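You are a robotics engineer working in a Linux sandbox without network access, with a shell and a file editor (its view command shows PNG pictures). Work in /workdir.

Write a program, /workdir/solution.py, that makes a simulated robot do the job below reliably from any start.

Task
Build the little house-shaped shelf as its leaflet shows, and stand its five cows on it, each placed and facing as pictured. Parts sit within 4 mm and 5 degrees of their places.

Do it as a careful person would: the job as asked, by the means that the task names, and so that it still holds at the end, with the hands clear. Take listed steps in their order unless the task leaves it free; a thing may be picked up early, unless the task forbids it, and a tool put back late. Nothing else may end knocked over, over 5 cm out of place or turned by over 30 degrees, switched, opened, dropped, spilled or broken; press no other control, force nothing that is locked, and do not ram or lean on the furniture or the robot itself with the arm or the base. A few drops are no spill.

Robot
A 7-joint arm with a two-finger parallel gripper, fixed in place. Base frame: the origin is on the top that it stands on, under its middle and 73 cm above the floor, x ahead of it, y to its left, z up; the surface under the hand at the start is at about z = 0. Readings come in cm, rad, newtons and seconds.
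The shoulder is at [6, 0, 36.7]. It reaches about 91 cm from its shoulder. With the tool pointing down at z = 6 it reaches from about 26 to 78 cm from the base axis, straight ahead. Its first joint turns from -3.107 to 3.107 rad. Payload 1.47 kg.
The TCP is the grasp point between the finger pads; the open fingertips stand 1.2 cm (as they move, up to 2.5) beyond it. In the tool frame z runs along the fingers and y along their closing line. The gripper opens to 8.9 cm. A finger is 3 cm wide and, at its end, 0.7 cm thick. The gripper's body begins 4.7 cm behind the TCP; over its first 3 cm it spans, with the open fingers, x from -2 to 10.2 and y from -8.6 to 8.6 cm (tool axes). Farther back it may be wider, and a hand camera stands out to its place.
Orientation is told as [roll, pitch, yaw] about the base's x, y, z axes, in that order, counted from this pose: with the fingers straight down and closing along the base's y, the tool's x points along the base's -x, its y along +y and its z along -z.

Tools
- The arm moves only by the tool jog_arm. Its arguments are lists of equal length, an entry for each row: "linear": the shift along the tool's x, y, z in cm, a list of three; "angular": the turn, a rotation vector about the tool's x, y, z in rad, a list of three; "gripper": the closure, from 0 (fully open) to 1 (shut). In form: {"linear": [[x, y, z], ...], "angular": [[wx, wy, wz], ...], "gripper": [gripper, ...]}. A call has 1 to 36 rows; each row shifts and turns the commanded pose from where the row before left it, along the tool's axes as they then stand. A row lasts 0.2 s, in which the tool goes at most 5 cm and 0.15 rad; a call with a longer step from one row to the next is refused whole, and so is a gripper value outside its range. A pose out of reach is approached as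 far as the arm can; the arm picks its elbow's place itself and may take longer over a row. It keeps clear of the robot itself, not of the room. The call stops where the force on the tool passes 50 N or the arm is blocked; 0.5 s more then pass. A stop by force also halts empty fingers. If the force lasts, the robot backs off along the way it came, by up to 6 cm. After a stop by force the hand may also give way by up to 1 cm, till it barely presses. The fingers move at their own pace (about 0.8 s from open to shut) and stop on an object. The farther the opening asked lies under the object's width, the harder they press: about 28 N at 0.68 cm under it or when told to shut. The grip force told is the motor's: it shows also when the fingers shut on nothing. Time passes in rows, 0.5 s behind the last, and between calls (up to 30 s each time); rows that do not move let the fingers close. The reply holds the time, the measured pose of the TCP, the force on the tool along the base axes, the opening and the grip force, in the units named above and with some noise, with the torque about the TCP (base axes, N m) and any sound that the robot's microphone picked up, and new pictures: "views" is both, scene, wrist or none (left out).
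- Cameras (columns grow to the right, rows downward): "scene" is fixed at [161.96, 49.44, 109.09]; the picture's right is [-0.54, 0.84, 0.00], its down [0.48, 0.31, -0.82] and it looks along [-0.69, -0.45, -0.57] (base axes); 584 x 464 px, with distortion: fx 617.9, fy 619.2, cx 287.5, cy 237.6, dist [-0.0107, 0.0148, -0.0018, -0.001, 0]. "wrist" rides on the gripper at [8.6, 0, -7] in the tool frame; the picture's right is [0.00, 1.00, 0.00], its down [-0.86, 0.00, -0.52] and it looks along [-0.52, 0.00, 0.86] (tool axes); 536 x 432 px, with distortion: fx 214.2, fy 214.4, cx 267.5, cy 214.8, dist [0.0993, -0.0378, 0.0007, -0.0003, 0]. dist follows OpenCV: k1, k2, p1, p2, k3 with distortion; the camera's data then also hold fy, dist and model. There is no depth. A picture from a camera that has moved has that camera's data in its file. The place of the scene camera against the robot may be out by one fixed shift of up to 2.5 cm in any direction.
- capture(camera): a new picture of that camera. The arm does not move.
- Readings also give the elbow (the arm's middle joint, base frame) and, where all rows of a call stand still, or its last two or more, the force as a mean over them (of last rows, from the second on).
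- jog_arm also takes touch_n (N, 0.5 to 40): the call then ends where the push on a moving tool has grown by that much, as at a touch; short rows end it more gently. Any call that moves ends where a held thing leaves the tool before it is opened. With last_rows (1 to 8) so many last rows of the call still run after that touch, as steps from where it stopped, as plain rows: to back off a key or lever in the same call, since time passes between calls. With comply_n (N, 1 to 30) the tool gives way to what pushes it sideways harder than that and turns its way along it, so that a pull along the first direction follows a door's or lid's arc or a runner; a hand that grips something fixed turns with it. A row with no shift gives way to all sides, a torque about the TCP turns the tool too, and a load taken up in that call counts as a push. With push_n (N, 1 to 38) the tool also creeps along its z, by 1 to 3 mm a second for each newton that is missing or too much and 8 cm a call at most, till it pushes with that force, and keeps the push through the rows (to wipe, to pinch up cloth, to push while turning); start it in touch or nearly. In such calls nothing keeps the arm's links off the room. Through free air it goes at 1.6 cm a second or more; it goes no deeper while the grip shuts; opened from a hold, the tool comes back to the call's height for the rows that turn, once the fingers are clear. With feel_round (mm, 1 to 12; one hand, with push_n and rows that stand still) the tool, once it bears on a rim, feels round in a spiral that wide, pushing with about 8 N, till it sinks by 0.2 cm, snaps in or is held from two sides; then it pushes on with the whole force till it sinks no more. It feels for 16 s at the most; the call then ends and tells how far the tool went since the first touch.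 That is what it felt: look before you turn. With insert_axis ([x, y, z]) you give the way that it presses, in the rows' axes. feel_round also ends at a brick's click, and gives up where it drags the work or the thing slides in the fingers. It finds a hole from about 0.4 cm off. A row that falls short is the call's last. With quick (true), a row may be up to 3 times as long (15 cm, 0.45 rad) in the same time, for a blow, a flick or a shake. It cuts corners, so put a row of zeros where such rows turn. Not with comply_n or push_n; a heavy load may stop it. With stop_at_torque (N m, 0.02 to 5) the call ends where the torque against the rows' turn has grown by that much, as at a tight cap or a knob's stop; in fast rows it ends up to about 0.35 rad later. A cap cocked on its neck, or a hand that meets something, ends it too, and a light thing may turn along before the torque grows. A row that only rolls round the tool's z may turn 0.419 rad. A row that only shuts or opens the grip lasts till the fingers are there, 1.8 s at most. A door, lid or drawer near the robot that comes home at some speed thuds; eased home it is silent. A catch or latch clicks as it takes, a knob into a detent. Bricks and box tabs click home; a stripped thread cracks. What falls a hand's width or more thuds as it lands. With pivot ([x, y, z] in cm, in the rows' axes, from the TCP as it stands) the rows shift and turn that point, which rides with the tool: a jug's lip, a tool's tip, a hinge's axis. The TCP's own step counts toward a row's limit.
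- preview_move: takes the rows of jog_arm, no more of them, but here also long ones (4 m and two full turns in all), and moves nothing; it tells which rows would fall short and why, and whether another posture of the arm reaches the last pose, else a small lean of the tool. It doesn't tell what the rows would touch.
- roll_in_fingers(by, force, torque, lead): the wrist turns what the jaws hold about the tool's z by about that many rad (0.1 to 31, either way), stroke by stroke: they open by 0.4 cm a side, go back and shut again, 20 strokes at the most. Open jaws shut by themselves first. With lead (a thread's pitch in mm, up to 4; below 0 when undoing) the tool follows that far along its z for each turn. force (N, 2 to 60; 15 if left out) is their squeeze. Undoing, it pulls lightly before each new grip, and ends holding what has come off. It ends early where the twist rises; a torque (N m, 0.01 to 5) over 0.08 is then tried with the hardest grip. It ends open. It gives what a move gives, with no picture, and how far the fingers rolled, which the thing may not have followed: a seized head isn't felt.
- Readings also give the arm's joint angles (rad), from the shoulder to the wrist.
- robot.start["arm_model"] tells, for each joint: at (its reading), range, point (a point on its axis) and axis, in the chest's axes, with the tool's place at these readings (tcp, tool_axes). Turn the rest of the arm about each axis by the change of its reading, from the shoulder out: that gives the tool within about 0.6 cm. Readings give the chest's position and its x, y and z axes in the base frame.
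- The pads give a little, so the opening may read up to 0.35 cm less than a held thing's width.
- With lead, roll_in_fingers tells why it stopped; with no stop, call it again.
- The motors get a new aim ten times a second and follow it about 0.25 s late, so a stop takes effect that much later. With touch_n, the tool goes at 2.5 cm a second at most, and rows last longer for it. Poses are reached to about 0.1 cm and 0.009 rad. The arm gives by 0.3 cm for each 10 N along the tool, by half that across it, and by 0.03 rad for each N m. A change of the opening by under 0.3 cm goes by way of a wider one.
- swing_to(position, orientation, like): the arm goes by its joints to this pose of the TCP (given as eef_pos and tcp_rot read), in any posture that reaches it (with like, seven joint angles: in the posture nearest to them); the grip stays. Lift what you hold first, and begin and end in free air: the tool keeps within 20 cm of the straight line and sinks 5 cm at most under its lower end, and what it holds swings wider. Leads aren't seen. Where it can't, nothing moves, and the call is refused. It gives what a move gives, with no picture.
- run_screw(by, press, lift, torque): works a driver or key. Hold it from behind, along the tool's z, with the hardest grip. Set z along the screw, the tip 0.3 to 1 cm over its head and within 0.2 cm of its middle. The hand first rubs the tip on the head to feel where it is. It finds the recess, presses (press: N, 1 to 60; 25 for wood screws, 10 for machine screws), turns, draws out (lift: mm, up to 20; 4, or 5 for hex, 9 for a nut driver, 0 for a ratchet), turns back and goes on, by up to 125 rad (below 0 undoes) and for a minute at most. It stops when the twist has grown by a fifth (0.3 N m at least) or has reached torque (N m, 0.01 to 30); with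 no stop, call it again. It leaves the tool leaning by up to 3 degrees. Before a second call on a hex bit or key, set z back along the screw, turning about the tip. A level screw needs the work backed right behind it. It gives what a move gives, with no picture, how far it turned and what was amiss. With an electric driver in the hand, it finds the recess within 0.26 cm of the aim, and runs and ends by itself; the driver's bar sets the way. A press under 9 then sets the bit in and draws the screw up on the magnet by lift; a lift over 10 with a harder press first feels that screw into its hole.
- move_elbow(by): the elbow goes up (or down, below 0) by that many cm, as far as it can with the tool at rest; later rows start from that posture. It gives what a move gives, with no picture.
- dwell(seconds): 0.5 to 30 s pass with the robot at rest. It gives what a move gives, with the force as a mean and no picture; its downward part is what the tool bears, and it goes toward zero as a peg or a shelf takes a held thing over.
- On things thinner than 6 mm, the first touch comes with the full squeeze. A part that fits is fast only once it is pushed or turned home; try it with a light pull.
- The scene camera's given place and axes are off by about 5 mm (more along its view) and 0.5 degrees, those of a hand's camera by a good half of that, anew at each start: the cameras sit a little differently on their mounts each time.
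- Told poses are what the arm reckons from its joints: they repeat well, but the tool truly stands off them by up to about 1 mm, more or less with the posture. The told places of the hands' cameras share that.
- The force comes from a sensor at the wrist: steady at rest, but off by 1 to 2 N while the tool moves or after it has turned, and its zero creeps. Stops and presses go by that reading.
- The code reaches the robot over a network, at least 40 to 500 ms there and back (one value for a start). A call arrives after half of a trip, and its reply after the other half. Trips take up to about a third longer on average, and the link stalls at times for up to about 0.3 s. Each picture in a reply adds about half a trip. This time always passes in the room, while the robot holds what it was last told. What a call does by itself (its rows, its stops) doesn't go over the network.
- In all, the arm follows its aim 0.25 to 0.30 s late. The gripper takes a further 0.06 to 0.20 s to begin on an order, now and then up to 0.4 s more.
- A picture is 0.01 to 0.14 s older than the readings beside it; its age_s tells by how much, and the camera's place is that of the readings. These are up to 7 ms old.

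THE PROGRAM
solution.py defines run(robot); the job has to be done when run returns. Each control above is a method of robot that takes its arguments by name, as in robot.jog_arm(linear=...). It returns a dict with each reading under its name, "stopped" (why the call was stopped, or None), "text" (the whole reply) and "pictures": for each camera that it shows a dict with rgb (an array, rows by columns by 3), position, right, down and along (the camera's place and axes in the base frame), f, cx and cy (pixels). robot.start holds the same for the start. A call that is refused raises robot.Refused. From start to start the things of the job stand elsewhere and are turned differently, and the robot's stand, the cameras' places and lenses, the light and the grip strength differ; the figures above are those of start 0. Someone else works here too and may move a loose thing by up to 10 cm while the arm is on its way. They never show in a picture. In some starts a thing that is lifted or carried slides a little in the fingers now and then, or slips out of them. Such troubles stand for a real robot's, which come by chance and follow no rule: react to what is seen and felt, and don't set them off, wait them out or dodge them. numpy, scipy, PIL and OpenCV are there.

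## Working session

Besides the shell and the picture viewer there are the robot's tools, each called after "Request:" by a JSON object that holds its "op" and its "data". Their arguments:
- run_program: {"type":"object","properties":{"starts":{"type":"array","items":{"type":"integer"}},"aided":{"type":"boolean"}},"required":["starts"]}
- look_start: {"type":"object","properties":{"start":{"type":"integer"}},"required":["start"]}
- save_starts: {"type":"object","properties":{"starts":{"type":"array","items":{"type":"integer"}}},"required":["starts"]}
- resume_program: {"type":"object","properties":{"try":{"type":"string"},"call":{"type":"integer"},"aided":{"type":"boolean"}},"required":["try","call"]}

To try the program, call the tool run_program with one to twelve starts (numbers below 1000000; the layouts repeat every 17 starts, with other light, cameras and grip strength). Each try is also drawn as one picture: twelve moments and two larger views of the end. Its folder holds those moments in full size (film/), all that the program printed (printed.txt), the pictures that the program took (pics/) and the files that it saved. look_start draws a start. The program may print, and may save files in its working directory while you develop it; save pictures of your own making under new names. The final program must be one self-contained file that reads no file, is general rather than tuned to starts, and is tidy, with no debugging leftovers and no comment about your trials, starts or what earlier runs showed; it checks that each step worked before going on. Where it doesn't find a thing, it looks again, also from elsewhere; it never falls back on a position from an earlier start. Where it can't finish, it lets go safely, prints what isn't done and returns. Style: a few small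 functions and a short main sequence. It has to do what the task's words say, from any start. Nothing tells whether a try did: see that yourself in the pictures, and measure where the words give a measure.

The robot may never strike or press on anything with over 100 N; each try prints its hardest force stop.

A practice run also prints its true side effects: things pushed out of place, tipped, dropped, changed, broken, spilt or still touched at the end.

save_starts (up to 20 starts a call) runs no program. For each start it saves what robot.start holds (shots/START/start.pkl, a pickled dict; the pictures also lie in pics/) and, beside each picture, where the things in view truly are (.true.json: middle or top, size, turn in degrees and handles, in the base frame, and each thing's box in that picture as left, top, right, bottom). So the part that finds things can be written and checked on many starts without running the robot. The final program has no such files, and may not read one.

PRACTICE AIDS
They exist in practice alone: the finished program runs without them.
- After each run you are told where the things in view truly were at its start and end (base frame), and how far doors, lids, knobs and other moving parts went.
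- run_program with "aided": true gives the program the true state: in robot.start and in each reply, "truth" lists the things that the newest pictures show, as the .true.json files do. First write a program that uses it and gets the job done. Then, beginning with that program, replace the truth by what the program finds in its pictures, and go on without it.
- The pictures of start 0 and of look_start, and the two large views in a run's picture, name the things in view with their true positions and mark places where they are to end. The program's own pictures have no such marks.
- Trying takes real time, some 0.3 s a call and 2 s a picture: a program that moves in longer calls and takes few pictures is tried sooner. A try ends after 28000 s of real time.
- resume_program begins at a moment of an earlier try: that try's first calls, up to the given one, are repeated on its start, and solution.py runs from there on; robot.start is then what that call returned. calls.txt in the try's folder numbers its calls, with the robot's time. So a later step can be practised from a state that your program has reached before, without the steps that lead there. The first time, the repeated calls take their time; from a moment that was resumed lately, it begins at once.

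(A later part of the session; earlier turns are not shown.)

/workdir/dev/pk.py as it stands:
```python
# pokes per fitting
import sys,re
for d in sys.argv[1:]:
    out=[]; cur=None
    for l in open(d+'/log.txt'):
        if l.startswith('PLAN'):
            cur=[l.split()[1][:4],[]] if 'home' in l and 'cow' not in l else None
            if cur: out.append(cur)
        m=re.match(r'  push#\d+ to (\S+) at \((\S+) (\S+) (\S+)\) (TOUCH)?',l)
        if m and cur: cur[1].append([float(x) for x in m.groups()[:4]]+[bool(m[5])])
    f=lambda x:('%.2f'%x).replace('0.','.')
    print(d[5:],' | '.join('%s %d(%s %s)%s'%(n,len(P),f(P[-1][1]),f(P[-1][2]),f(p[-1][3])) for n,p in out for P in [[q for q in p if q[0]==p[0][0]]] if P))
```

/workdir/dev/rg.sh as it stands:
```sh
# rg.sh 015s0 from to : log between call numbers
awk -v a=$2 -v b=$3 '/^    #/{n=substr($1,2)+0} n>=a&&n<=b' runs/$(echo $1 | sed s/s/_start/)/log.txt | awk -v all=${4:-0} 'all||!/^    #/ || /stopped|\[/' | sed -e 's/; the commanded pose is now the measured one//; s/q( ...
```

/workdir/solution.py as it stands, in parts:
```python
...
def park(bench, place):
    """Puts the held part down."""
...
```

Request:
{"op": "run_program", "data": {"starts": [17,18,19,20,21,22,23,24,25,26], "aided": true}}

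```text
start 17: the program ran to its end; ended at 1703 s after 871 calls; force stops 0; side effects: none; picture: runs/016_start17/film.png
truly, at the start (base frame, cm): green plinth middle [35.0, -32.1, 1.1], turned -176.0 degrees; grooved side board middle [65.0, -19.9, 1.7], turned 108.0 degrees; grooved side board middle [56.4, -22.6, 1.7], turned 108.0 degrees; pointed back slat middle [16.3, -21.3, 1.3], turned -157.0 degrees; pointed back slat middle [10.1, -23.9, 1.3], turned -157.0 degrees; pointed back slat middle [3.9, -26.5, 1.3], turned -157.0 degrees; sliding shelf board middle [41.1, -13.5, 0.5], turned 135.0 degrees; slotted top board middle [65.2, -46.3, 0.5], turned 46.0 degrees; gable roof middle [7.1, -43.2, 5.6], turned -170.0 degrees; little black cow middle [51.0, -39.6, 2.4], turned -162.0 degrees; little pink cow middle [50.0, -46.3, 2.4], turned 62.0 degrees; little brown cow middle [28.4, -41.9, 2.4], turned 98.0 degrees; little white cow middle [27.0, -16.3, 2.4], turned -102.0 degrees; little yellow cow middle [38.5, -41.6, 2.4], turned 15.0 degrees; pine batten frame middle [60.7, -21.1, 0.5], turned -162.0 degrees
truly, at the end (base frame, cm): green plinth middle [32.4, -30.0, 1.1], turned -169.0 degrees; grooved side board middle [23.6, -31.2, 9.4], turned 10.0 degrees; grooved side board middle [40.9, -27.9, 9.4], turned -169.0 degrees; pointed back slat middle [33.0, -33.2, 9.3], turned 11.0 degrees; pointed back slat middle [38.1, -32.0, 9.3], turned 11.0 degrees; pointed back slat middle [27.8, -33.9, 9.3], turned 11.0 degrees; sliding shelf board middle [32.3, -29.6, 9.1], turned -169.0 degrees; slotted top board middle [32.3, -29.6, 16.5], turned 10.0 degrees; gable roof middle [32.3, -29.6, 22.6], turned -170.0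 degrees; little black cow middle [36.3, -28.6, 4.6], turned -167.0 degrees; little pink cow middle [28.5, -30.1, 4.6], turned 9.0 degrees; little brown cow middle [35.9, -29.0, 12.0], turned -169.0 degrees; little white cow middle [28.4, -30.1, 12.0], turned 14.0 degrees; little yellow cow middle [32.1, -29.6, 19.4], turned -170.0 degrees; pine batten frame middle [10.0, -23.6, 0.5], turned -157.0 degrees; pine batten frame middle [60.7, -21.1, 0.5], turned -162.0 degrees

start 18: the program ran to its end; ended at 775 s after 402 calls; force stops 0; side effects: none; picture: runs/016_start18/film.png
truly, at the start (base frame, cm): green plinth middle [35.3, -31.2, 1.1], turned 178.0 degrees; grooved side board middle [62.3, -15.1, 1.7], turned 101.0 degrees; grooved side board middle [53.5, -16.8, 1.7], turned 101.0 degrees; pointed back slat middle [13.4, -26.2, 1.3], turned 159.0 degrees; pointed back slat middle [7.1, -23.8, 1.3], turned 159.0 degrees; pointed back slat middle [0.9, -21.4, 1.3], turned 159.0 degrees; sliding shelf board middle [33.7, -10.2, 0.5], turned 146.0 degrees; slotted top board middle [67.3, -35.2, 0.5], turned 163.0 degrees; gable roof middle [8.7, -45.4, 5.6], turned -179.0 degrees; little black cow middle [51.5, -39.6, 2.4], turned 62.0 degrees; little pink cow middle [60.2, -46.5, 2.4], turned -165.0 degrees; little brown cow middle [40.1, -22.3, 2.4], turned 7.0 degrees; little white cow middle [35.7, -44.7, 2.4], turned 109.0 degrees; little yellow cow middle [44.3, -43.5, 2.4], turned 170.0 degrees; cow shelf leaflet middle [35.1, -60.3, 13.3], turned -179.0 degrees; pine batten frame middle [7.2, -23.5, 0.5], turned 159.0 degrees
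truly, at the end (base frame, cm): green plinth middle [30.9, -11.4, 1.1], turned 99.0 degrees; grooved side board middle [32.8, -20.0, 9.4], turned 99.0 degrees; grooved side board middle [30.0, -2.7, 9.4], turned -81.0 degrees; pointed back slat middle [13.4, -26.2, 1.3], turned 159.0 degrees; pointed back slat middle [7.1, -23.8, 1.3], turned 159.0 degrees; pointed back slat middle [0.8, -21.5, 1.3], turned 159.0 degrees; sliding shelf board middle [31.3, -11.4, 9.1], turned 99.0 degrees; slotted top board middle [67.3, -35.2, 0.5], turned 163.0 degrees; gable roof middle [8.7, -45.4, 5.6], turned -179.0 degrees; little black cow middle [32.9, -16.4, 4.6], turned 93.0 degrees; little pink cow middle [26.8, -8.0, 4.6], turned -140.0 degrees; little brown cow middle [41.9, -15.9, 2.4], turned -62.0 degrees; little white cow middle [35.7, -44.7, 2.4], turned 109.0 degrees; little yellow cow middle [44.3, -43.5, 2.4], turned 170.0 degrees; pine batten frame middle [57.9, -15.8, 0.5], turned -169.0 degrees; pine batten frame middle [7.2, -23.5, 0.5], turned 159.0 degrees

start 19: the program ran to its end; ended at 1198 s after 654 calls; force stops 0; side effects: none; picture: runs/016_start19/film.png
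truly, at the start (base frame, cm): green plinth middle [40.3, -26.5, 1.1], turned -171.0 degrees; grooved side board middle [70.5, -13.6, 1.7], turned 90.0 degrees; grooved side board middle [61.5, -13.7, 1.7], turned 90.0 degrees; pointed back slat middle [20.8, -24.7, 1.3], turned 169.0 degrees; pointed back slat middle [14.2, -23.4, 1.3], turned 169.0 degrees; pointed back slat middle [7.6, -22.2, 1.3], turned 169.0 degrees; sliding shelf board middle [35.5, -3.8, 0.5], turned -149.0 degrees; slotted top board middle [73.0, -38.7, 0.5], turned 133.0 degrees; gable roof middle [11.6, -39.0, 5.6], turned 179.0 degrees; little black cow middle [35.0, -38.2, 2.4], turned 90.0 degrees; little pink cow middle [60.6, -27.8, 2.4], turned 86.0 degrees; little brown cow middle [27.9, -38.9, 2.4], turned 90.0 degrees; little white cow middle [39.7, -39.3, 2.4], turned -91.0 degrees; little yellow cow middle [48.8, -37.2, 2.4], turned 82.0 degrees; pine batten frame middle [66.0, -13.5, 0.5], turned -180.0 degrees
truly, at the end (base frame, cm): green plinth middle [40.3, -26.6, 1.1], turned -171.0 degrees; grooved side board middle [48.9, -24.7, 9.4], turned -171.0 degrees; grooved side board middle [31.5, -27.5, 9.4], turned 9.0 degrees; pointed back slat middle [40.8, -29.5, 9.3], turned 9.0 degrees; pointed back slat middle [35.7, -30.3, 9.3], turned 9.0 degrees; pointed back slat middle [45.9, -28.7, 9.3], turned 9.0 degrees; sliding shelf board middle [40.2, -26.1, 9.1], turned 9.0 degrees; slotted top board middle [40.2, -26.1, 16.5], turned 9.0 degrees; gable roof middle [40.2, -26.1, 22.6], turned -171.0 degrees; little black cow middle [44.0, -25.4, 4.6], turned -171.0 degrees; little pink cow middle [36.8, -26.7, 4.6], turned 9.0 degrees; little brown cow middle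 [44.0, -25.5, 12.0], turned -171.0 degrees; little white cow middle [36.2, -26.8, 12.0], turned 9.0 degrees; little yellow cow middle [40.0, -26.3, 19.4], turned -171.0 degrees; pine batten frame middle [14.2, -23.1, 0.5], turned 169.0 degrees; pine batten frame middle [66.0, -13.5, 0.5], turned -180.0 degrees

start 20: the program ran to its end; ended at 1398 s after 694 calls; force stops 0; side effects: none; picture: runs/016_start20/film.png
truly, at the start (base frame, cm): green plinth middle [44.6, -27.3, 1.1], turned -177.0 degrees; grooved side board middle [77.6, -17.1, 1.7], turned 103.0 degrees; grooved side board middle [68.8, -19.2, 1.7], turned 103.0 degrees; pointed back slat middle [25.3, -17.7, 1.3], turned -178.0 degrees; pointed back slat middle [18.6, -18.0, 1.3], turned -178.0 degrees; pointed back slat middle [11.9, -18.2, 1.3], turned -178.0 degrees; sliding shelf board middle [55.8, -6.7, 0.5], turned 88.0 degrees; slotted top board middle [74.9, -36.4, 0.5], turned -180.0 degrees; gable roof middle [20.7, -37.4, 5.6], turned -179.0 degrees; little black cow middle [38.1, -3.8, 2.4], turned -32.0 degrees; little pink cow middle [70.6, -45.5, 2.4], turned -150.0 degrees; little brown cow middle [36.5, -17.6, 2.4], turned -145.0 degrees; little white cow middle [37.3, -38.7, 2.4], turned 110.0 degrees; little yellow cow middle [46.3, -39.2, 2.4], turned 1.0 degrees; pine batten frame middle [18.6, -17.7, 0.5], turned -178.0 degrees; cow shelf leaflet middle [43.7, -53.9, 13.3], turned -179.0 degrees
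truly, at the end (base frame, cm): green plinth middle [45.0, -27.8, 1.1], turned 175.0 degrees; grooved side board middle [36.3, -26.6, 9.4], turned -5.0 degrees; grooved side board middle [53.9, -28.1, 9.4], turned 175.0 degrees; pointed back slat middle [50.0, -31.2, 9.3], turned -5.0 degrees; pointed back slat middle [44.8, -30.8, 9.3], turned -5.0 degrees; pointed back slat middle [39.6, -30.4, 9.3], turned -5.0 degrees; sliding shelf board middle [45.1, -27.4, 9.1], turned 175.0 degrees; slotted top board middle [45.1, -27.3, 16.5], turned 175.0 degrees; gable roof middle [45.1, -27.4, 22.6], turned -5.0 degrees; little black cow middle [48.9, -27.6, 4.6], turned 178.0 degrees; little pink cow middle [41.1, -27.1, 4.6], turned -4.0 degrees; little brown cow middle [49.1, -27.5, 12.0], turned 177.0 degrees; little white cow middle [41.2, -27.1, 12.0], turned -5.0 degrees; little yellow cow middle [45.2, -27.4, 19.4], turned 175.0 degrees; pine batten frame middle [73.2, -18.0, 0.5], turned -167.0 degrees; pine batten frame middle [18.7, -17.7, 0.5], turned -178.0 degrees

start 21: the program ran to its end; ended at 1544 s after 912 calls; force stops 0; side effects: none; picture: runs/016_start21/film.png
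truly, at the start (base frame, cm): green plinth middle [49.0, -25.3, 1.1], turned -178.0 degrees; grooved side board middle [81.9, -17.7, 1.7], turned 84.0 degrees; grooved side board middle [73.0, -16.8, 1.7], turned 84.0 degrees; pointed back slat middle [31.1, -24.4, 1.3], turned 174.0 degrees; pointed back slat middle [24.4, -23.7, 1.3], turned 174.0 degrees; pointed back slat middle [17.7, -23.1, 1.3], turned 174.0 degrees; sliding shelf board middle [42.1, -5.7, 0.5], turned 31.0 degrees; slotted top board middle [78.0, -34.3, 0.5], turned 177.0 degrees; gable roof middle [18.9, -48.6, 5.6], turned 90.0 degrees; little black cow middle [45.7, -34.8, 2.4], turned 91.0 degrees; little pink cow middle [64.1, -36.5, 2.4], turned 94.0 degrees; little brown cow middle [59.1, -13.2, 2.4], turned -13.0 degrees; little white cow middle [55.2, -37.6, 2.4], turned 91.0 degrees; little yellow cow middle [39.1, -37.4, 2.4], turned -174.0 degrees; pine batten frame middle [24.4, -23.4, 0.5], turned 174.0 degrees; cow shelf leaflet middle [55.7, -52.0, 13.3], turned -179.0 degrees
truly, at the end (base frame, cm): green plinth middle [48.8, -24.9, 1.1], turned -176.0 degrees; grooved side board middle [40.0, -25.0, 9.4], turned 4.0 degrees; grooved side board middle [57.6, -23.9, 9.4], turned -176.0 degrees; pointed back slat middle [54.2, -27.5, 9.3], turned 4.0 degrees; pointed back slat middle [43.9, -28.2, 9.3], turned 4.0 degrees; pointed back slat middle [49.0, -27.8, 9.3], turned 3.0 degrees; sliding shelf board middle [48.8, -24.3, 9.1], turned 3.0 degrees; slotted top board middle [48.8, -24.4, 16.5], turned -177.0 degrees; gable roof middle [48.8, -24.4, 22.6], turned 3.0 degrees; little black cow middle [52.7, -24.2, 4.6], turned -177.0 degrees; little pink cow middle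 [44.9, -24.7, 4.6], turned 4.0 degrees; little brown cow middle [52.8, -24.1, 12.0], turned -175.0 degrees; little white cow middle [44.8, -24.7, 12.0], turned 1.0 degrees; little yellow cow middle [48.7, -24.5, 19.4], turned -177.0 degrees; pine batten frame middle [24.4, -23.4, 0.5], turned 174.0 degrees; pine batten frame middle [77.4, -17.3, 0.5], turned 173.0 degrees

start 22: the program ran to its end; ended at 1079 s after 593 calls; force stops 0; side effects: none; picture: runs/016_start22/film.png
truly, at the start (base frame, cm): green plinth middle [40.8, -29.1, 1.1], turned -175.0 degrees; grooved side board middle [71.2, -25.9, 1.7], turned 107.0 degrees; grooved side board middle [62.6, -28.5, 1.7], turned 107.0 degrees; pointed back slat middle [18.9, -21.6, 1.3], turned -169.0 degrees; pointed back slat middle [12.3, -22.9, 1.3], turned -169.0 degrees; pointed back slat middle [5.7, -24.1, 1.3], turned -169.0 degrees; sliding shelf board middle [39.0, -12.4, 0.5], turned -40.0 degrees; slotted top board middle [62.2, -46.2, 0.5], turned 175.0 degrees; gable roof middle [8.4, -42.4, 5.6], turned 179.0 degrees; little black cow middle [35.8, -46.1, 2.4], turned -92.0 degrees; little pink cow middle [44.6, -42.1, 2.4], turned 16.0 degrees; little brown cow middle [27.6, -41.4, 2.4], turned 108.0 degrees; little white cow middle [34.9, -39.3, 2.4], turned -5.0 degrees; little yellow cow middle [53.5, -13.6, 2.4], turned -62.0 degrees; starred arch middle [-11.0, -31.0, 3.2], turned -90.0 degrees; pine batten frame middle [12.3, -22.6, 0.5], turned -169.0 degrees
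truly, at the end (base frame, cm): green plinth middle [40.7, -28.7, 1.1], turned -174.0 degrees; grooved side board middle [31.8, -29.0, 9.4], turned 6.0 degrees; grooved side board middle [49.5, -27.3, 9.4], turned -174.0 degrees; pointed back slat middle [45.4, -15.7, 5.1], turned 2.0 degrees; pointed back slat middle [18.8, -21.4, 1.3], turned -169.0 degrees; pointed back slat middle [5.7, -24.1, 1.3], turned -169.0 degrees; sliding shelf board middle [40.5, -26.5, 9.1], turned 10.0 degrees; slotted top board middle [62.2, -46.2, 0.5], turned 175.0 degrees; gable roof middle [8.4, -42.4, 5.6], turned 179.0 degrees; little black cow middle [44.6, -27.2, 4.6], turned -175.0 degrees; little pink cow middle [36.8, -28.0, 4.6], turned 10.0 degrees; little brown cow middle [27.6, -41.4, 2.4], turned 108.0 degrees; little white cow middle [34.9, -39.3, 2.4], turned -5.0 degrees; little yellow cow middle [53.5, -13.6, 2.4], turned -62.0 degrees; pine batten frame middle [12.3, -22.6, 0.5], turned -169.0 degrees; pine batten frame middle [66.8, -27.0, 0.5], turned -163.0 degrees

start 23: the program ran to its end; ended at 1327 s after 832 calls; force stops 0; side effects: none; picture: runs/016_start23/film.png
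truly, at the start (base frame, cm): green plinth middle [34.9, -27.7, 1.1], turned 176.0 degrees; grooved side board middle [64.2, -22.9, 1.7], turned 82.0 degrees; grooved side board middle [55.3, -21.6, 1.7], turned 82.0 degrees; pointed back slat middle [17.4, -22.0, 1.3], turned 177.0 degrees; pointed back slat middle [10.7, -21.6, 1.3], turned 177.0 degrees; pointed back slat middle [4.0, -21.2, 1.3], turned 177.0 degrees; sliding shelf board middle [32.3, -11.4, 0.5], turned 151.0 degrees; slotted top board middle [65.0, -40.8, 0.5], turned 180.0 degrees; gable roof middle [8.5, -42.5, 5.6], turned -180.0 degrees; little black cow middle [63.9, -55.3, 2.4], turned -4.0 degrees; little pink cow middle [46.2, -37.8, 2.4], turned 99.0 degrees; little white cow middle [31.4, -41.4, 2.4], turned 6.0 degrees; little yellow cow middle [45.7, -44.8, 2.4], turned 147.0 degrees; cow shelf leaflet middle [34.0, -61.1, 13.3], turned -178.0 degrees; pine batten frame middle [10.7, -21.3, 0.5], turned 177.0 degrees
truly, at the end (base frame, cm): green plinth middle [34.9, -27.7, 1.1], turned 176.0 degrees; grooved side board middle [43.7, -27.8, 9.4], turned 176.0 degrees; grooved side board middle [26.1, -26.6, 9.4], turned -4.0 degrees; pointed back slat middle [34.7, -30.6, 9.3], turned 176.0 degrees; pointed back slat middle [39.9, -31.0, 9.3], turned -4.0 degrees; pointed back slat middle [29.5, -30.3, 9.3], turned -4.0 degrees; sliding shelf board middle [34.9, -27.1, 9.1], turned 175.0 degrees; slotted top board middle [34.9, -27.3, 16.5], turned -4.0 degrees; gable roof middle [34.9, -27.2, 22.6], turned 176.0 degrees; little black cow middle [38.8, -27.5, 4.6], turned 177.0 degrees; little pink cow middle [31.0, -26.9, 4.6], turned -3.0 degrees; little brown cow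 middle [38.9, -27.5, 12.0], turned 176.0 degrees; little white cow middle [31.0, -26.9, 12.0], turned -5.0 degrees; little yellow cow middle [34.8, -27.3, 19.4], turned 176.0 degrees; pine batten frame middle [10.7, -21.3, 0.5], turned 177.0 degrees; pine batten frame middle [59.8, -22.1, 0.5], turned 172.0 degrees

start 24: the program ran to its end; ended at 1451 s after 703 calls; force stops 1, the hardest at 50 N; side effects: none; picture: runs/016_start24/film.png
truly, at the start (base frame, cm): green plinth middle [28.6, -31.0, 1.1], turned -94.0 degrees; grooved side board middle [26.6, -4.1, 1.7], turned 174.0 degrees; grooved side board middle [25.7, -13.1, 1.7], turned 174.0 degrees; pointed back slat middle [28.4, -49.5, 1.3], turned -106.0 degrees; pointed back slat middle [26.5, -56.0, 1.3], turned -106.0 degrees; pointed back slat middle [24.6, -62.4, 1.3], turned -106.0 degrees; sliding shelf board middle [12.7, -32.0, 0.5], turned 74.0 degrees; slotted top board middle [42.3, -6.0, 0.5], turned -94.0 degrees; gable roof middle [42.6, -60.5, 5.6], turned -89.0 degrees; little black cow middle [40.4, -32.4, 2.4], turned 36.0 degrees; little pink cow middle [40.1, -20.7, 2.4], turned 8.0 degrees; little brown cow middle [54.2, -55.2, 2.4], turned 57.0 degrees; little white cow middle [50.7, 0.5, 2.4], turned -62.0 degrees; little yellow cow middle [21.8, 8.4, 2.4], turned -170.0 degrees; pine batten frame middle [26.0, -8.6, 0.5], turned -96.0 degrees; cow shelf leaflet middle [58.1, -29.1, 13.3], turned -90.0 degrees
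truly, at the end (base frame, cm): green plinth middle [28.6, -30.9, 1.1], turned -94.0 degrees; grooved side board middle [28.8, -22.1, 9.4], turned -95.0 degrees; grooved side board middle [27.5, -39.6, 9.4], turned 86.0 degrees; pointed back slat middle [32.0, -26.0, 9.3], turned 86.0 degrees; pointed back slat middle [20.4, -28.3, 0.3], turned 179.0 degrees; pointed back slat middle [31.1, -36.4, 9.3], turned 86.0 degrees; sliding shelf board middle [28.1, -30.8, 9.1], turned 85.0 degrees; slotted top board middle [42.3, -6.0, 0.5], turned -94.0 degrees; gable roof middle [42.6, -60.5, 5.6], turned -89.0 degrees; little black cow middle [28.4, -27.1, 4.6], turned -95.0 degrees; little pink cow middle [27.8, -35.0, 4.6], turned 87.0 degrees; little brown cow middle [54.2, -55.2, 2.4], turned 57.0 degrees; little white cow middle [50.7, 0.5, 2.4], turned -62.0 degrees; pine batten frame middle [26.2, -55.9, 0.5], turned -106.0 degrees; pine batten frame middle [26.0, -8.5, 0.5], turned -96.0 degrees; cow shelf leaflet middle [58.1, -29.1, 13.3], turned -90.0 degrees

start 25: the program ran to its end; ended at 890 s after 416 calls; force stops 0; side effects: none; picture: runs/016_start25/film.png
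truly, at the start (base frame, cm): green plinth middle [37.1, -28.4, 1.1], turned 173.0 degrees; grooved side board middle [67.2, -28.2, 1.7], turned 104.0 degrees; grooved side board middle [58.4, -30.4, 1.7], turned 104.0 degrees; pointed back slat middle [17.7, -26.8, 1.3], turned -180.0 degrees; pointed back slat middle [11.0, -26.8, 1.3], turned -180.0 degrees; pointed back slat middle [4.3, -26.8, 1.3], turned -180.0 degrees; sliding shelf board middle [41.3, -14.0, 0.5], turned 155.0 degrees; slotted top board middle [64.6, -45.0, 0.5], turned 1.0 degrees; gable roof middle [5.8, -40.7, 5.6], turned 179.0 degrees; little black cow middle [27.7, -43.5, 2.4], turned 107.0 degrees; little pink cow middle [49.7, -41.8, 2.4], turned 104.0 degrees; little brown cow middle [8.2, -48.9, 2.4], turned 133.0 degrees; little white cow middle [20.1, -14.6, 2.4], turned -3.0 degrees; little yellow cow middle [37.1, -44.8, 2.4], turned 101.0 degrees
truly, at the end (base frame, cm): green plinth middle [34.6, -2.0, 1.1], turned 49.0 degrees; grooved side board middle [40.8, 4.4, 9.4], turned -131.0 degrees; grooved side board middle [29.1, -9.0, 9.4], turned 49.0 degrees; pointed back slat middle [17.7, -26.8, 1.3], turned -180.0 degrees; pointed back slat middle [11.0, -26.8, 1.3], turned -180.0 degrees; pointed back slat middle [4.3, -26.8, 1.3], turned -180.0 degrees; sliding shelf board middle [35.0, -2.3, 9.1], turned 45.0 degrees; slotted top board middle [64.6, -45.0, 0.5], turned 1.0 degrees; gable roof middle [5.8, -40.7, 5.6], turned 179.0 degrees; little black cow middle [31.4, -4.6, 4.6], turned 50.0 degrees; little pink cow middle [37.1, 0.7, 4.6], turned -127.0 degrees; little brown cow middle [8.2, -48.9, 2.4], turned 133.0 degrees; little white cow middle [20.1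, -14.6, 2.4], turned -3.0 degrees; little yellow cow middle [37.1, -44.8, 2.4], turned 101.0 degrees; pine batten frame middle [62.8, -29.1, 0.5], turned -166.0 degrees

start 26: the program ran to its end; ended at 648 s after 327 calls; force stops 0; side effects: none; picture: runs/016_start26/film.png
truly, at the start (base frame, cm): green plinth middle [31.1, -39.4, 1.1], turned -91.0 degrees; grooved side board middle [26.1, -7.8, 1.7], turned 180.0 degrees; grooved side board middle [26.1, -16.8, 1.7], turned 180.0 degrees; pointed back slat middle [19.9, -58.9, 1.3], turned -108.0 degrees; pointed back slat middle [17.8, -65.3, 1.3], turned -108.0 degrees; pointed back slat middle [15.7, -71.6, 1.3], turned -108.0 degrees; sliding shelf board middle [19.9, -41.5, 0.5], turned -92.0 degrees; slotted top board middle [46.6, -9.1, 0.5], turned 89.0 degrees; gable roof middle [42.9, -72.6, 5.6], turned 105.0 degrees; little black cow middle [39.8, -46.9, 2.4], turned -106.0 degrees; little pink cow middle [36.0, -24.0, 2.4], turned -162.0 degrees; little brown cow middle [38.5, -56.2, 2.4], turned -14.0 degrees; little white cow middle [44.9, -38.4, 2.4], turned 75.0 degrees; little yellow cow middle [11.4, -31.4, 2.4], turned -124.0 degrees; pine batten frame middle [25.9, -12.3, 0.5], turned -90.0 degrees; cow shelf leaflet middle [60.9, -39.5, 13.3], turned -90.0 degrees
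truly, at the end (base frame, cm): green plinth middle [31.1, -39.4, 1.1], turned -91.0 degrees; grooved side board middle [30.7, -30.3, 9.4], turned -91.0 degrees; grooved side board middle [30.5, -48.4, 9.4], turned 90.0 degrees; pointed back slat middle [19.9, -58.9, 1.3], turned -108.0 degrees; pointed back slat middle [17.8, -65.3, 1.3], turned -108.0 degrees; pointed back slat middle [15.7, -71.6, 1.3], turned -108.0 degrees; sliding shelf board middle [30.1, -39.3, 9.1], turned -82.0 degrees; slotted top board middle [46.6, -9.1, 0.5], turned 89.0 degrees; gable roof middle [42.9, -72.6, 5.6], turned 105.0 degrees; little black cow middle [30.5, -35.5, 4.6], turned -91.0 degrees; little pink cow middle [30.5, -43.3, 4.6], turned 90.0 degrees; little brown cow middle [38.5, -56.2, 2.4], turned -14.0 degrees; little white cow middle [44.9, -38.4, 2.4], turned 75.0 degrees; little yellow cow middle [11.4, -31.4, 2.4], turned -124.0 degrees; pine batten frame middle [17.5, -65.2, 0.5], turned -108.0 degrees; pine batten frame middle [25.9, -12.3, 0.5], turned -91.0 degrees
```

```bash
cd /workdir; cp solution.py keep_016.py; cat > dev/sb.sh <<'EOF'
# setbacks with the plan before each
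for d in "$@"; do echo -n "${d#runs/}: "; grep -e '^PLAN' -e '^Setback' -e Error $d/log.txt | grep -B1 --no-group-separator -e '^Setback' -e Error -e straighten -e DRAG| sed -e 's/^PLAN//; s/ board//g; s/ cow//g; s/^Setback: \(the \)\?/!/; s/ : /:/; s/park(.*/P/; s/ home//' | cut -c1-42 | uniq -c | sed 's/^ *1 //; s/^ *\([0-9]*\) /\1x /' | tr '\n' '|' | cut -c1-${W:-600}; echo; done
EOF
sh dev/sb.sh runs/016_*; python dev/pk.py runs/016_* | sed 's/_start/s/'
```

```text
016_start17: #374 brown:12 g4|!brown did not stay where it was put|#431 straighten|#442 straighten|#442 white:13 g4|!white did not stay where it was put|#490 top:3 DRAG P|#517 top:3 DRAG P|#543 top:3 DRAG P|#569 top:3 DRAG P|#595 top:3 DRAG P|#621 top:3 DRAG P|#647 top:3 DRAG P|#673 top:3 DRAG P|#711 straighten|#722 straighten|#722 top:3 g67 P|#757 straighten|

016_start18: #144 shelf:4 g1|!plinth is not where it was|#270 slat:9 g7|!slat has shifted too far in the fingers|12x !hand cannot get at the black|

016_start19: #177 pink:11 g15 P|!pink is not where it was|#426 brown:12 g4|!brown did not stay where it was put|

016_start20: #226 slat:7 g0|!slat did not stay where it was put|#278 slat:9 g2|!part slipped out of the fingers|#324 straighten|#324 slat:9 g14 P|!slat is not properly between the fingers|#351 slat:9 g15 P|!slat is not properly between the fingers|#537 white:13 g4|#581 straighten|

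016_start21: #47 side:6 g497 P|!side is not properly between the fingers|#572 brown:12 g4|!brown did not stay where it was put|#627 straighten|#645 white:13 g4|!plinth is not where it was|#691 white:13 g4|!plinth is not where it was|

016_start22: #203 slat:7 g0|!slat is not properly between the fingers|#268 slat:8 g1|!plinth is not where it was|12x !hand cannot get at the black|

016_start23: #235 slat:8 g0|!slat did not stay where it was put|#567 brown:12 g8|!brown did not stay where it was put|#624 straighten|#635 straighten|

016_start24: #255 slat:9 g1|!part slipped out of the fingers|#304 slat:7 g0|!slat did not stay where it was put|#347 slat:9 DRAG P|#386 straighten|#386 slat:9 DRAG P|#414 slat:9 DRAG P|#443 slat:9 DRAG P|#472 slat:9 DRAG P|#500 slat:9 DRAG P|#528 slat:9 DRAG P|#556 slat:9 DRAG P|#585 slat:9 DRAG P|#614 slat:9 DRAG P|#639 slat:9 DRAG P|#664 slat:9 DRAG P|#690 slat:9 DRAG P|

016_start25: #154 shelf:4 g1|!plinth is not where it was|#206 shelf:4 g1|!shelf is stuck|!plinth is not where it was|#290 shelf:4 g5|!shelf has shifted too far in the fingers|#318 shelf:4 g10|!hand cannot get at the slat|8x !hand cannot get at the black|

016_start26: #187 shelf:4 g1|!shelf is not where it was|#211 shelf:4 g22|!shelf did not stay where it was put|10x !hand cannot get at the shelf|

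016s17 side 1(-.06 .01).04 | side 1(.01 -.02).07 | shel 1(-.04 .03)-.09 | slat 3(-.01 -.04)-.02 | slat 1(-.00 -.04)-.05 | slat 1(.01 -.02).02 | top 2(.02 -.04).03 | roof 1(.03 .04).02
016s18 side 1(-.06 .03).08 | side 1(.03 -.00).12 | shel 1(-.05 -.03)2.16 | shel 1(.01 .07)-.02
016s19 side 1(.03 .01).12 | side 1(-.02 -.04).10 | shel 1(-.09 .06)-.04 | slat 3(.02 -.02)-.05 | slat 1(-.04 .04).01 | slat 2(.04 .02)-.02 | top 2(-.10 .06).14 | roof 1(.08 .03).03
016s20 side 1(.00 -.01).11 | side 1(.04 .01).06 | shel 1(-.04 -.02)-.11 | slat 1(.02 .04).11 | slat 1(-.02 .02).05 | slat 1(.00 .03).02 | top 1(.01 .01)-.01 | roof 1(.04 -.00).04
016s21 side 1(.06 -.01).13 | side 1(-.04 -.03).12 | shel 1(.06 -.01)-.04 | slat 12(.04 .18).05 | slat 27(.09 -.08)-.04 | slat 1(-.00 .12).10 | top 3(.04 -.13).07 | roof 1(.06 .04)-.03
016s22 side 1(.03 -.01).10 | side 1(-.02 .04).05 | shel 1(.01 .01)-.01 | slat 1(.02 -.05).02 | slat 19(.74 -1.67)1.73
016s23 side 1(-.01 -.01).07 | side 1(.03 -.03).06 | shel 1(-.01 .02)-.06 | slat 1(.02 .02).02 | slat 11(.01 -.16).22 | slat 25(.02 .27)-.06 | top 4(.10 .09).06 | roof 1(.04 -.01)-.02
016s24 side 1(-.04 -.02).05 | side 1(-.04 -.03).06 | shel 1(-.00 -.01)-.01 | slat 1(.03 -.11).01 | slat 1(.01 -.04).45
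016s25 side 1(.02 .00).04 | side 1(.04 -.01).03 | shel 1(-.03 .00)4.73 | shel 1(.04 .06)3.06 | shel 1(-.02 .05)-.12
016s26 side 1(.04 -.07).13 | side 1(-.00 .00).07 | shel 2(.03 .05)-.03
```

```bash
cd /workdir; sh dev/rg.sh 016s25 160 180 1 | cut -c1-100; echo; sh dev/rg.sh 016s18 150 185 | cut -c1-100
```

```text
#160 jog 1  t338 (42.25 -14.34 4.72) F(.0 -.2 -.2) w 6.8 .0   
#161 jog 6 touch=6 t340 (42.21 -14.41 2.53) F(.1 .4 .1) w 6.8 .1   
#162 jog 4  t342 (42.20 -14.41 2.55) F(-.3 .2 -.2) w 5.6 27.4   
#163 jog 1 V t343 (42.20 -14.41 2.56) F(-.2 .3 .3) w 5.6 27.4   
check#163 shelf  q0.99 v0.50 c0.00 (-.02 .05 .03)(.0 .0 -.3)
#164 jog 6  t345 (42.23 -14.38 5.56) F(-.2 .2 -.6) w 5.6 27.6   
#165 swi 0  t347 (40.27 -10.53 11.05) F(-.1 .4 -.2) w 5.6 27.6   
#166 jog 1 V t348 (40.31 -10.56 11.05) F(-.2 .3 -.2) w 5.6 28.1   
#167 swi 0  t350 (39.12 -20.18 11.01) F(-.3 -.1 -.6) w 5.6 27.4   
#168 jog 1 V t351 (39.13 -20.18 10.99) F(-.1 .1 -.4) w 5.6 27.6   
#169 jog 1  t352 (39.07 -20.10 11.06) F(-.1 .4 -.3) w 5.6 27.5   
#170 jog 1 touch=10 t354 (38.92 -21.51 11.03) F(-.5 .1 -.8) w 5.6 27.9   
#171 jog 1 V t355 (38.93 -21.56 11.03) F(-.1 -.0 -.5) w 5.6 27.6   
TRUE side (-8.8 -.4 9.4) .0 0
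#172 jog 3  t357 (38.85 -22.27 11.05) F(-.2 -.0 -.7) w 5.6 27.9   
#173 jog 18 touch=4 t361 (38.73 -23.38 11.06) F(.0 -1.7 .3) w 5.6 27.9   
push#173 to 4.80 at (-.027 .004 4.734) 
#174 jog 1 V t362 (38.71 -23.37 11.04) F(.0 -1.0 -.1) w 5.6 27.4   
TRUE green plinth (37.0 -28.9 1.1) .0 0
TRUE side (8.8 -.0 9.5) .0 3
TRUE side (-8.8 -.1 9.5) .0 3
TRUE pink cow (3.8 -.4 4.6) 2.0 0
house#174 q0.05 v0.22 (.00 .00 -.00)(.0 .0 -.0)
Setback: the plinth is not where it was
#175 jog 4  t365 (38.72 -23.36 11.03) F(.2 -.8 -.4) w 5.6 27.8   
#176 jog 17  t369 (39.42 -16.77 11.06) F(.4 .8 -.6) w 5.6 27.9   
#177 swi 0  t371 (39.95 -14.45 9.68) F(.4 .1 -.8) w 5.6 27.7   
#178 swi 0  t373 (39.52 -12.72 8.45) F(-.0 .3 -.3) w 5.6 28.3   
#179 swi 0  t375 (38.56 -11.70 7.37) F(.7 .2 -.5) w 5.6 28.0   
#180 swi 0  t377 (37.20 -11.59 6.52) F(.9 .4 -1.2) w 5.6 27.8   

TRUE side (-8.8 -.5 9.4) .0 0
TRUE side (8.8 -.6 9.4) .0 0
check#150 shelf  q0.99 v0.87 c0.00 (.04 .16 .02)(.0 .0 -.4)
find#150 shelf  True  q0.99 v0.87 (-.04 -.16 .02)(-.0 -.0 -.4) 
check#154 shelf  q0.99 v0.53 c0.00 (-.00 .00 .02)(.0 .0 .0)
TRUE side (-8.8 -.6 9.4) .0 0
TRUE side (8.8 -.5 9.4) .0 0
push#167 to 4.80 at (-.050 -.028 4.826) 
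TRUE side (8.7 -.5 9.4) .0 0
push#169 to 3.60 at (.033 -.063 3.608) 
TRUE shelf (.0 -4.2 9.1) .0 0
push#171 to 2.20 at (.000 .014 2.162) 
TRUE side (-8.8 -.4 9.5) .0 1
TRUE side (8.8 -.3 9.5) .0 1
TRUE shelf (-.0 -2.8 9.2) .0 0
house#172 q0.41 v0.19 (.00 .00 -.00)(.0 -.0 .0)
Setback: the plinth is not where it was
#180 jog 16 touch=5 t364 (31.44 -9.87 6.36) F(.1 1.5 -.2) w 5.6 18.9  st 4 
TRUE green plinth (31.0 -11.4 1.1) .0 0
TRUE shelf (-1.8 -1.5 4.2) -7.0 26
TRUE black cow (-2.2 4.9 4.6) -7.0 0
TRUE pink cow (4.1 -3.0 4.9) -31.0 20
find#183 shelf  True  q0.37 v1.00 (-.13 .53 .00)(-.0 -.0 -4.2) 
```

```bash
cd /workdir; for s in 21 23 19; do echo == $s; awk '/^PLAN.*slat/{p=1} /^PLAN.*brown/{p=0} p' runs/016_start$s/log.txt | grep -v -e '^    #' -e TRUE -e 'push.*TOUCH' -e find | sed -e 's/^ *//; s/\([ (/q-]\)0\.\([0-9]\)/\1.\2/g' | awk '/^hold/{h++; if(h>4) next} /^PLAN/{h=0} /^house/{if(++k>3) next} 1' | cut -c1-75; done
```

```text
== 21
PLAN#226 slat : 7 g0 home
check#232 slat q.99 v0.85 c0.00 (-.05 .07 .00)(-.0 .0 .0)
check#236 slat q.99 v0.53 c0.00 (-.03 .01 .00)(-.0 .0 -.0)
hold#242 q.26/.96 v0.53 (-.00 -.31 .13)(2.3 -.0 -.0)
hold#245 q.95/.99 v0.52 (.01 .21 -.02)(-1.8 .0 .0)
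hold#249 q.93/.93 v0.52 (.02 .16 .01)(-.8 -.0 .0)
hold#260 q.93/.91 v0.52 (.00 .19 .00)(-1.2 .0 .0)
push#322 to .80 at (.036 .182 .845) 
check#326 slat q.88 v0.76 c0.00 (.02 .32 -.08)(-.1 .1 .2)
check#330 slat q.13 v0.52 c0.00 (-.07 .79 .00)(-.0 .0 -2.2)
house#338 q.94 v0.68 (.13 -.40 -.00)(.0 .0 1.6)
check#338 slat q.92 v0.73 c0.00 (.01 -.12 -.09)(1.1 .0 .2)
PLAN#338 slat : 8 g0 home
check#345 slat q.99 v0.85 c0.00 (-.09 .09 .00)(.0 .0 .1)
check#349 slat q.99 v0.51 c0.00 (.00 .04 .00)(-.0 .0 .1)
hold#355 q.25/.98 v0.52 (.03 .19 -.32)(-4.8 -.2 .1)
house#355 q.44 v0.04 (.00 .00 .00)(-.0 .0 .0)
hold#358 q.91/.86 v0.53 (.02 -.04 .22)(1.9 -.1 .0)
hold#362 q.76/.82 v0.51 (.01 -.44 .27)(5.2 .1 -.0)
hold#367 q.76/.79 v0.52 (.01 -.27 .18)(3.3 .1 -.0)
house#524 q.00 v0.04 (.00 .00 -.00)(.0 -.0 -.0)
push#538 to .80 at (.094 -.082 .912) 
push#539 to -.10 at (.035 -.049 -.044) 
check#542 slat q.91 v0.74 c0.00 (-.04 -.15 .00)(.8 -.2 .7)
PLAN#542 slat : 9 g0 home
check#549 slat q.99 v0.85 c0.00 (-.10 .09 .00)(-.0 .0 -.1)
check#553 slat q.99 v0.52 c0.00 (.03 .00 .00)(-.0 .0 -.1)
hold#559 q.26/.99 v0.52 (.01 -.27 .10)(1.4 -.1 .0)
hold#566 q.86/.85 v0.53 (.00 .13 -.29)(.8 .0 .0)
push#568 to .80 at (-.004 .123 .870) 
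check#572 slat q.91 v0.76 c0.00 (-.08 -.00 -.10)(.5 -.1 .2)
== 23
PLAN#203 slat : 7 g0 home
check#209 slat q.99 v0.84 c0.00 (-.11 .09 .02)(-.0 .0 -.3)
check#213 slat q.99 v0.51 c0.00 (-.03 .05 .01)(-.0 .0 -.0)
hold#219 q.67/.86 v0.51 (-.03 -.18 .03)(.7 .3 -.1)
hold#222 q.99/.99 v0.49 (.00 .21 .02)(-1.2 -.0 .0)
hold#226 q.50/.52 v0.50 (.02 .24 .18)(-.2 -.1 .0)
house#226 q.81 v0.71 (.02 -.05 .00)(-.0 -.0 .7)
push#231 to .80 at (.021 .024 .924) 
push#232 to -.10 at (-.021 .041 .019) 
check#235 slat q.57 v0.73 c0.00 (.01 .26 -.03)(-.0 .0 -.3)
PLAN#235 slat : 8 g0 home
check#241 slat q.99 v0.84 c0.00 (-.13 .16 .02)(-.0 -.0 .0)
check#245 slat q.99 v0.51 c0.00 (-.01 .03 .01)(-.0 -.0 .0)
hold#251 q.03/.41 v0.51 (-.03 .17 -.27)(-10.2 .3 -.1)
house#251 q.00 v0.02 (.00 .00 .00)(.0 .0 -.0)
hold#254 q.94/.96 v0.51 (.01 -.17 .06)(1.8 -.1 .0)
hold#258 q.89/.91 v0.51 (.01 -.15 .06)(1.7 -.1 .0)
hold#265 q.87/.86 v0.50 (.00 -.13 .07)(1.5 -.1 .0)
push#323 to .80 at (.014 -.159 .753) 
check#327 slat q.33 v0.68 c0.00 (-.01 .32 .00)(-.5 -.1 -.3)
Setback: the slat did not stay where it was put
PLAN#347 slat : 9 g5 home
check#352 slat q1.00 v1.00 c0.00 (-.05 .08 .02)(-.0 -.0 -.2)
check#356 slat q.99 v0.77 c0.00 (-.02 .02 .01)(-.0 -.0 .3)
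hold#361 q.40/.91 v0.67 (.03 .15 -.09)(1.0 -.1 -.1)
hold#364 q.95/.60 v0.77 (-.00 -.09 .06)(-1.3 -.0 .0)
house#364 q.00 v0.00 (.00 .00 .00)(-.0 -.0 -.0)
hold#367 q.87/.87 v0.37 (.01 -.06 .05)(-1.0 -.0 .0)
hold#387 q.81/.93 v0.39 (.01 .10 .19)(-2.1 .0 -.0)
push#544 to .80 at (.018 .269 .824) 
push#545 to -.10 at (.032 .240 -.056) 
check#548 slat q.48 v0.41 c0.00 (.07 .29 .07)(-.4 -.1 .6)
== 19
PLAN#245 slat : 9 g5 home
check#251 slat q.34 v0.81 c0.00 (.04 .12 .00)(-.0 -.0 2.1)
check#251 slat q1.00 v1.00 c0.00 (-.11 .20 .05)(-.0 .0 .4)
check#255 slat q.99 v0.77 c0.00 (-.02 .04 .02)(-.0 .0 -.1)
hold#261 q.73/.99 v0.78 (.07 .04 -.18)(-2.1 -.3 .1)
house#261 q.00 v0.00 (.00 -.00 -.00)(-.0 -.0 .0)
hold#264 q.75/.80 v0.77 (.01 .00 .06)(.4 .1 .0)
house#264 q.86 v0.10 (.23 .06 .00)(-.0 .0 .0)
hold#275 q.73/.75 v0.77 (.00 -.22 .42)(4.3 .1 -.0)
hold#279 q.81/.80 v0.77 (-.01 -.18 .32)(3.6 .1 -.0)
push#284 to .80 at (.022 -.024 .623) 
push#285 to -.10 at (.042 -.006 -.047) 
check#288 slat q.61 v0.83 c0.00 (-.05 .23 -.02)(.5 -.2 -.9)
PLAN#288 slat : 7 g15 park(27 -4 0)
check#295 slat q.99 v0.78 c0.00 (-.14 .15 .02)(-.0 .0 .3)
check#299 slat q.98 v0.46 c0.00 (.01 .00 .01)(-.0 .0 -.1)
PLAN#311 slat : 7 g8 home
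check#316 slat q.99 v0.84 c0.00 (-.03 .07 .02)(.0 -.0 .1)
check#320 slat q.99 v0.51 c0.00 (-.02 -.01 .01)(-.0 -.0 -.0)
house#329 q.92 v0.41 (.00 .01 -.05)(.0 -.0 .7)
hold#333 q.77/.83 v0.53 (.02 -.19 .02)(1.3 -.0 .0)
push#335 to .80 at (-.035 .035 .951) 
check#339 slat q.93 v0.76 c0.00 (-.03 .06 -.01)(.3 -.0 .2)
PLAN#339 slat : 8 g14 park(33 -8 0)
check#346 slat q.94 v1.00 c0.00 (-.21 .08 .05)(.0 -.0 .0)
check#350 slat q.86 v0.70 c0.00 (-.07 -.02 .03)(-.0 .0 -.1)
PLAN#362 slat : 8 g8 home
check#366 slat q.99 v0.84 c0.00 (-.10 .11 .02)(.0 -.0 .3)
check#370 slat q.99 v0.50 c0.00 (.00 -.04 .01)(.0 -.0 .0)
hold#376 q.00/.73 v0.53 (.05 -.22 -.11)(-.6 -.5 .1)
hold#379 q.70/.93 v0.53 (.02 .51 -.26)(-5.1 -.2 .1)
hold#382 q.50/.58 v0.53 (.02 .35 -.57)(-6.6 -.1 .1)
hold#389 q.46/.84 v0.56 (.01 -.17 .13)(5.4 -.1 -.0)
push#403 to .80 at (.042 .023 .913) 
push#404 to -.10 at (-.026 .084 -.021) 
check#407 slat q.89 v0.78 c0.00 (-.02 .09 -.04)(.7 -.0 .1)
```

```bash
cd /workdir; rm -f v/a.png; python dev/ov.py v/a.png 016s21:242-,355-,362- 016s23:251- 016s19:376-,382-
```

```text
(no output)
```

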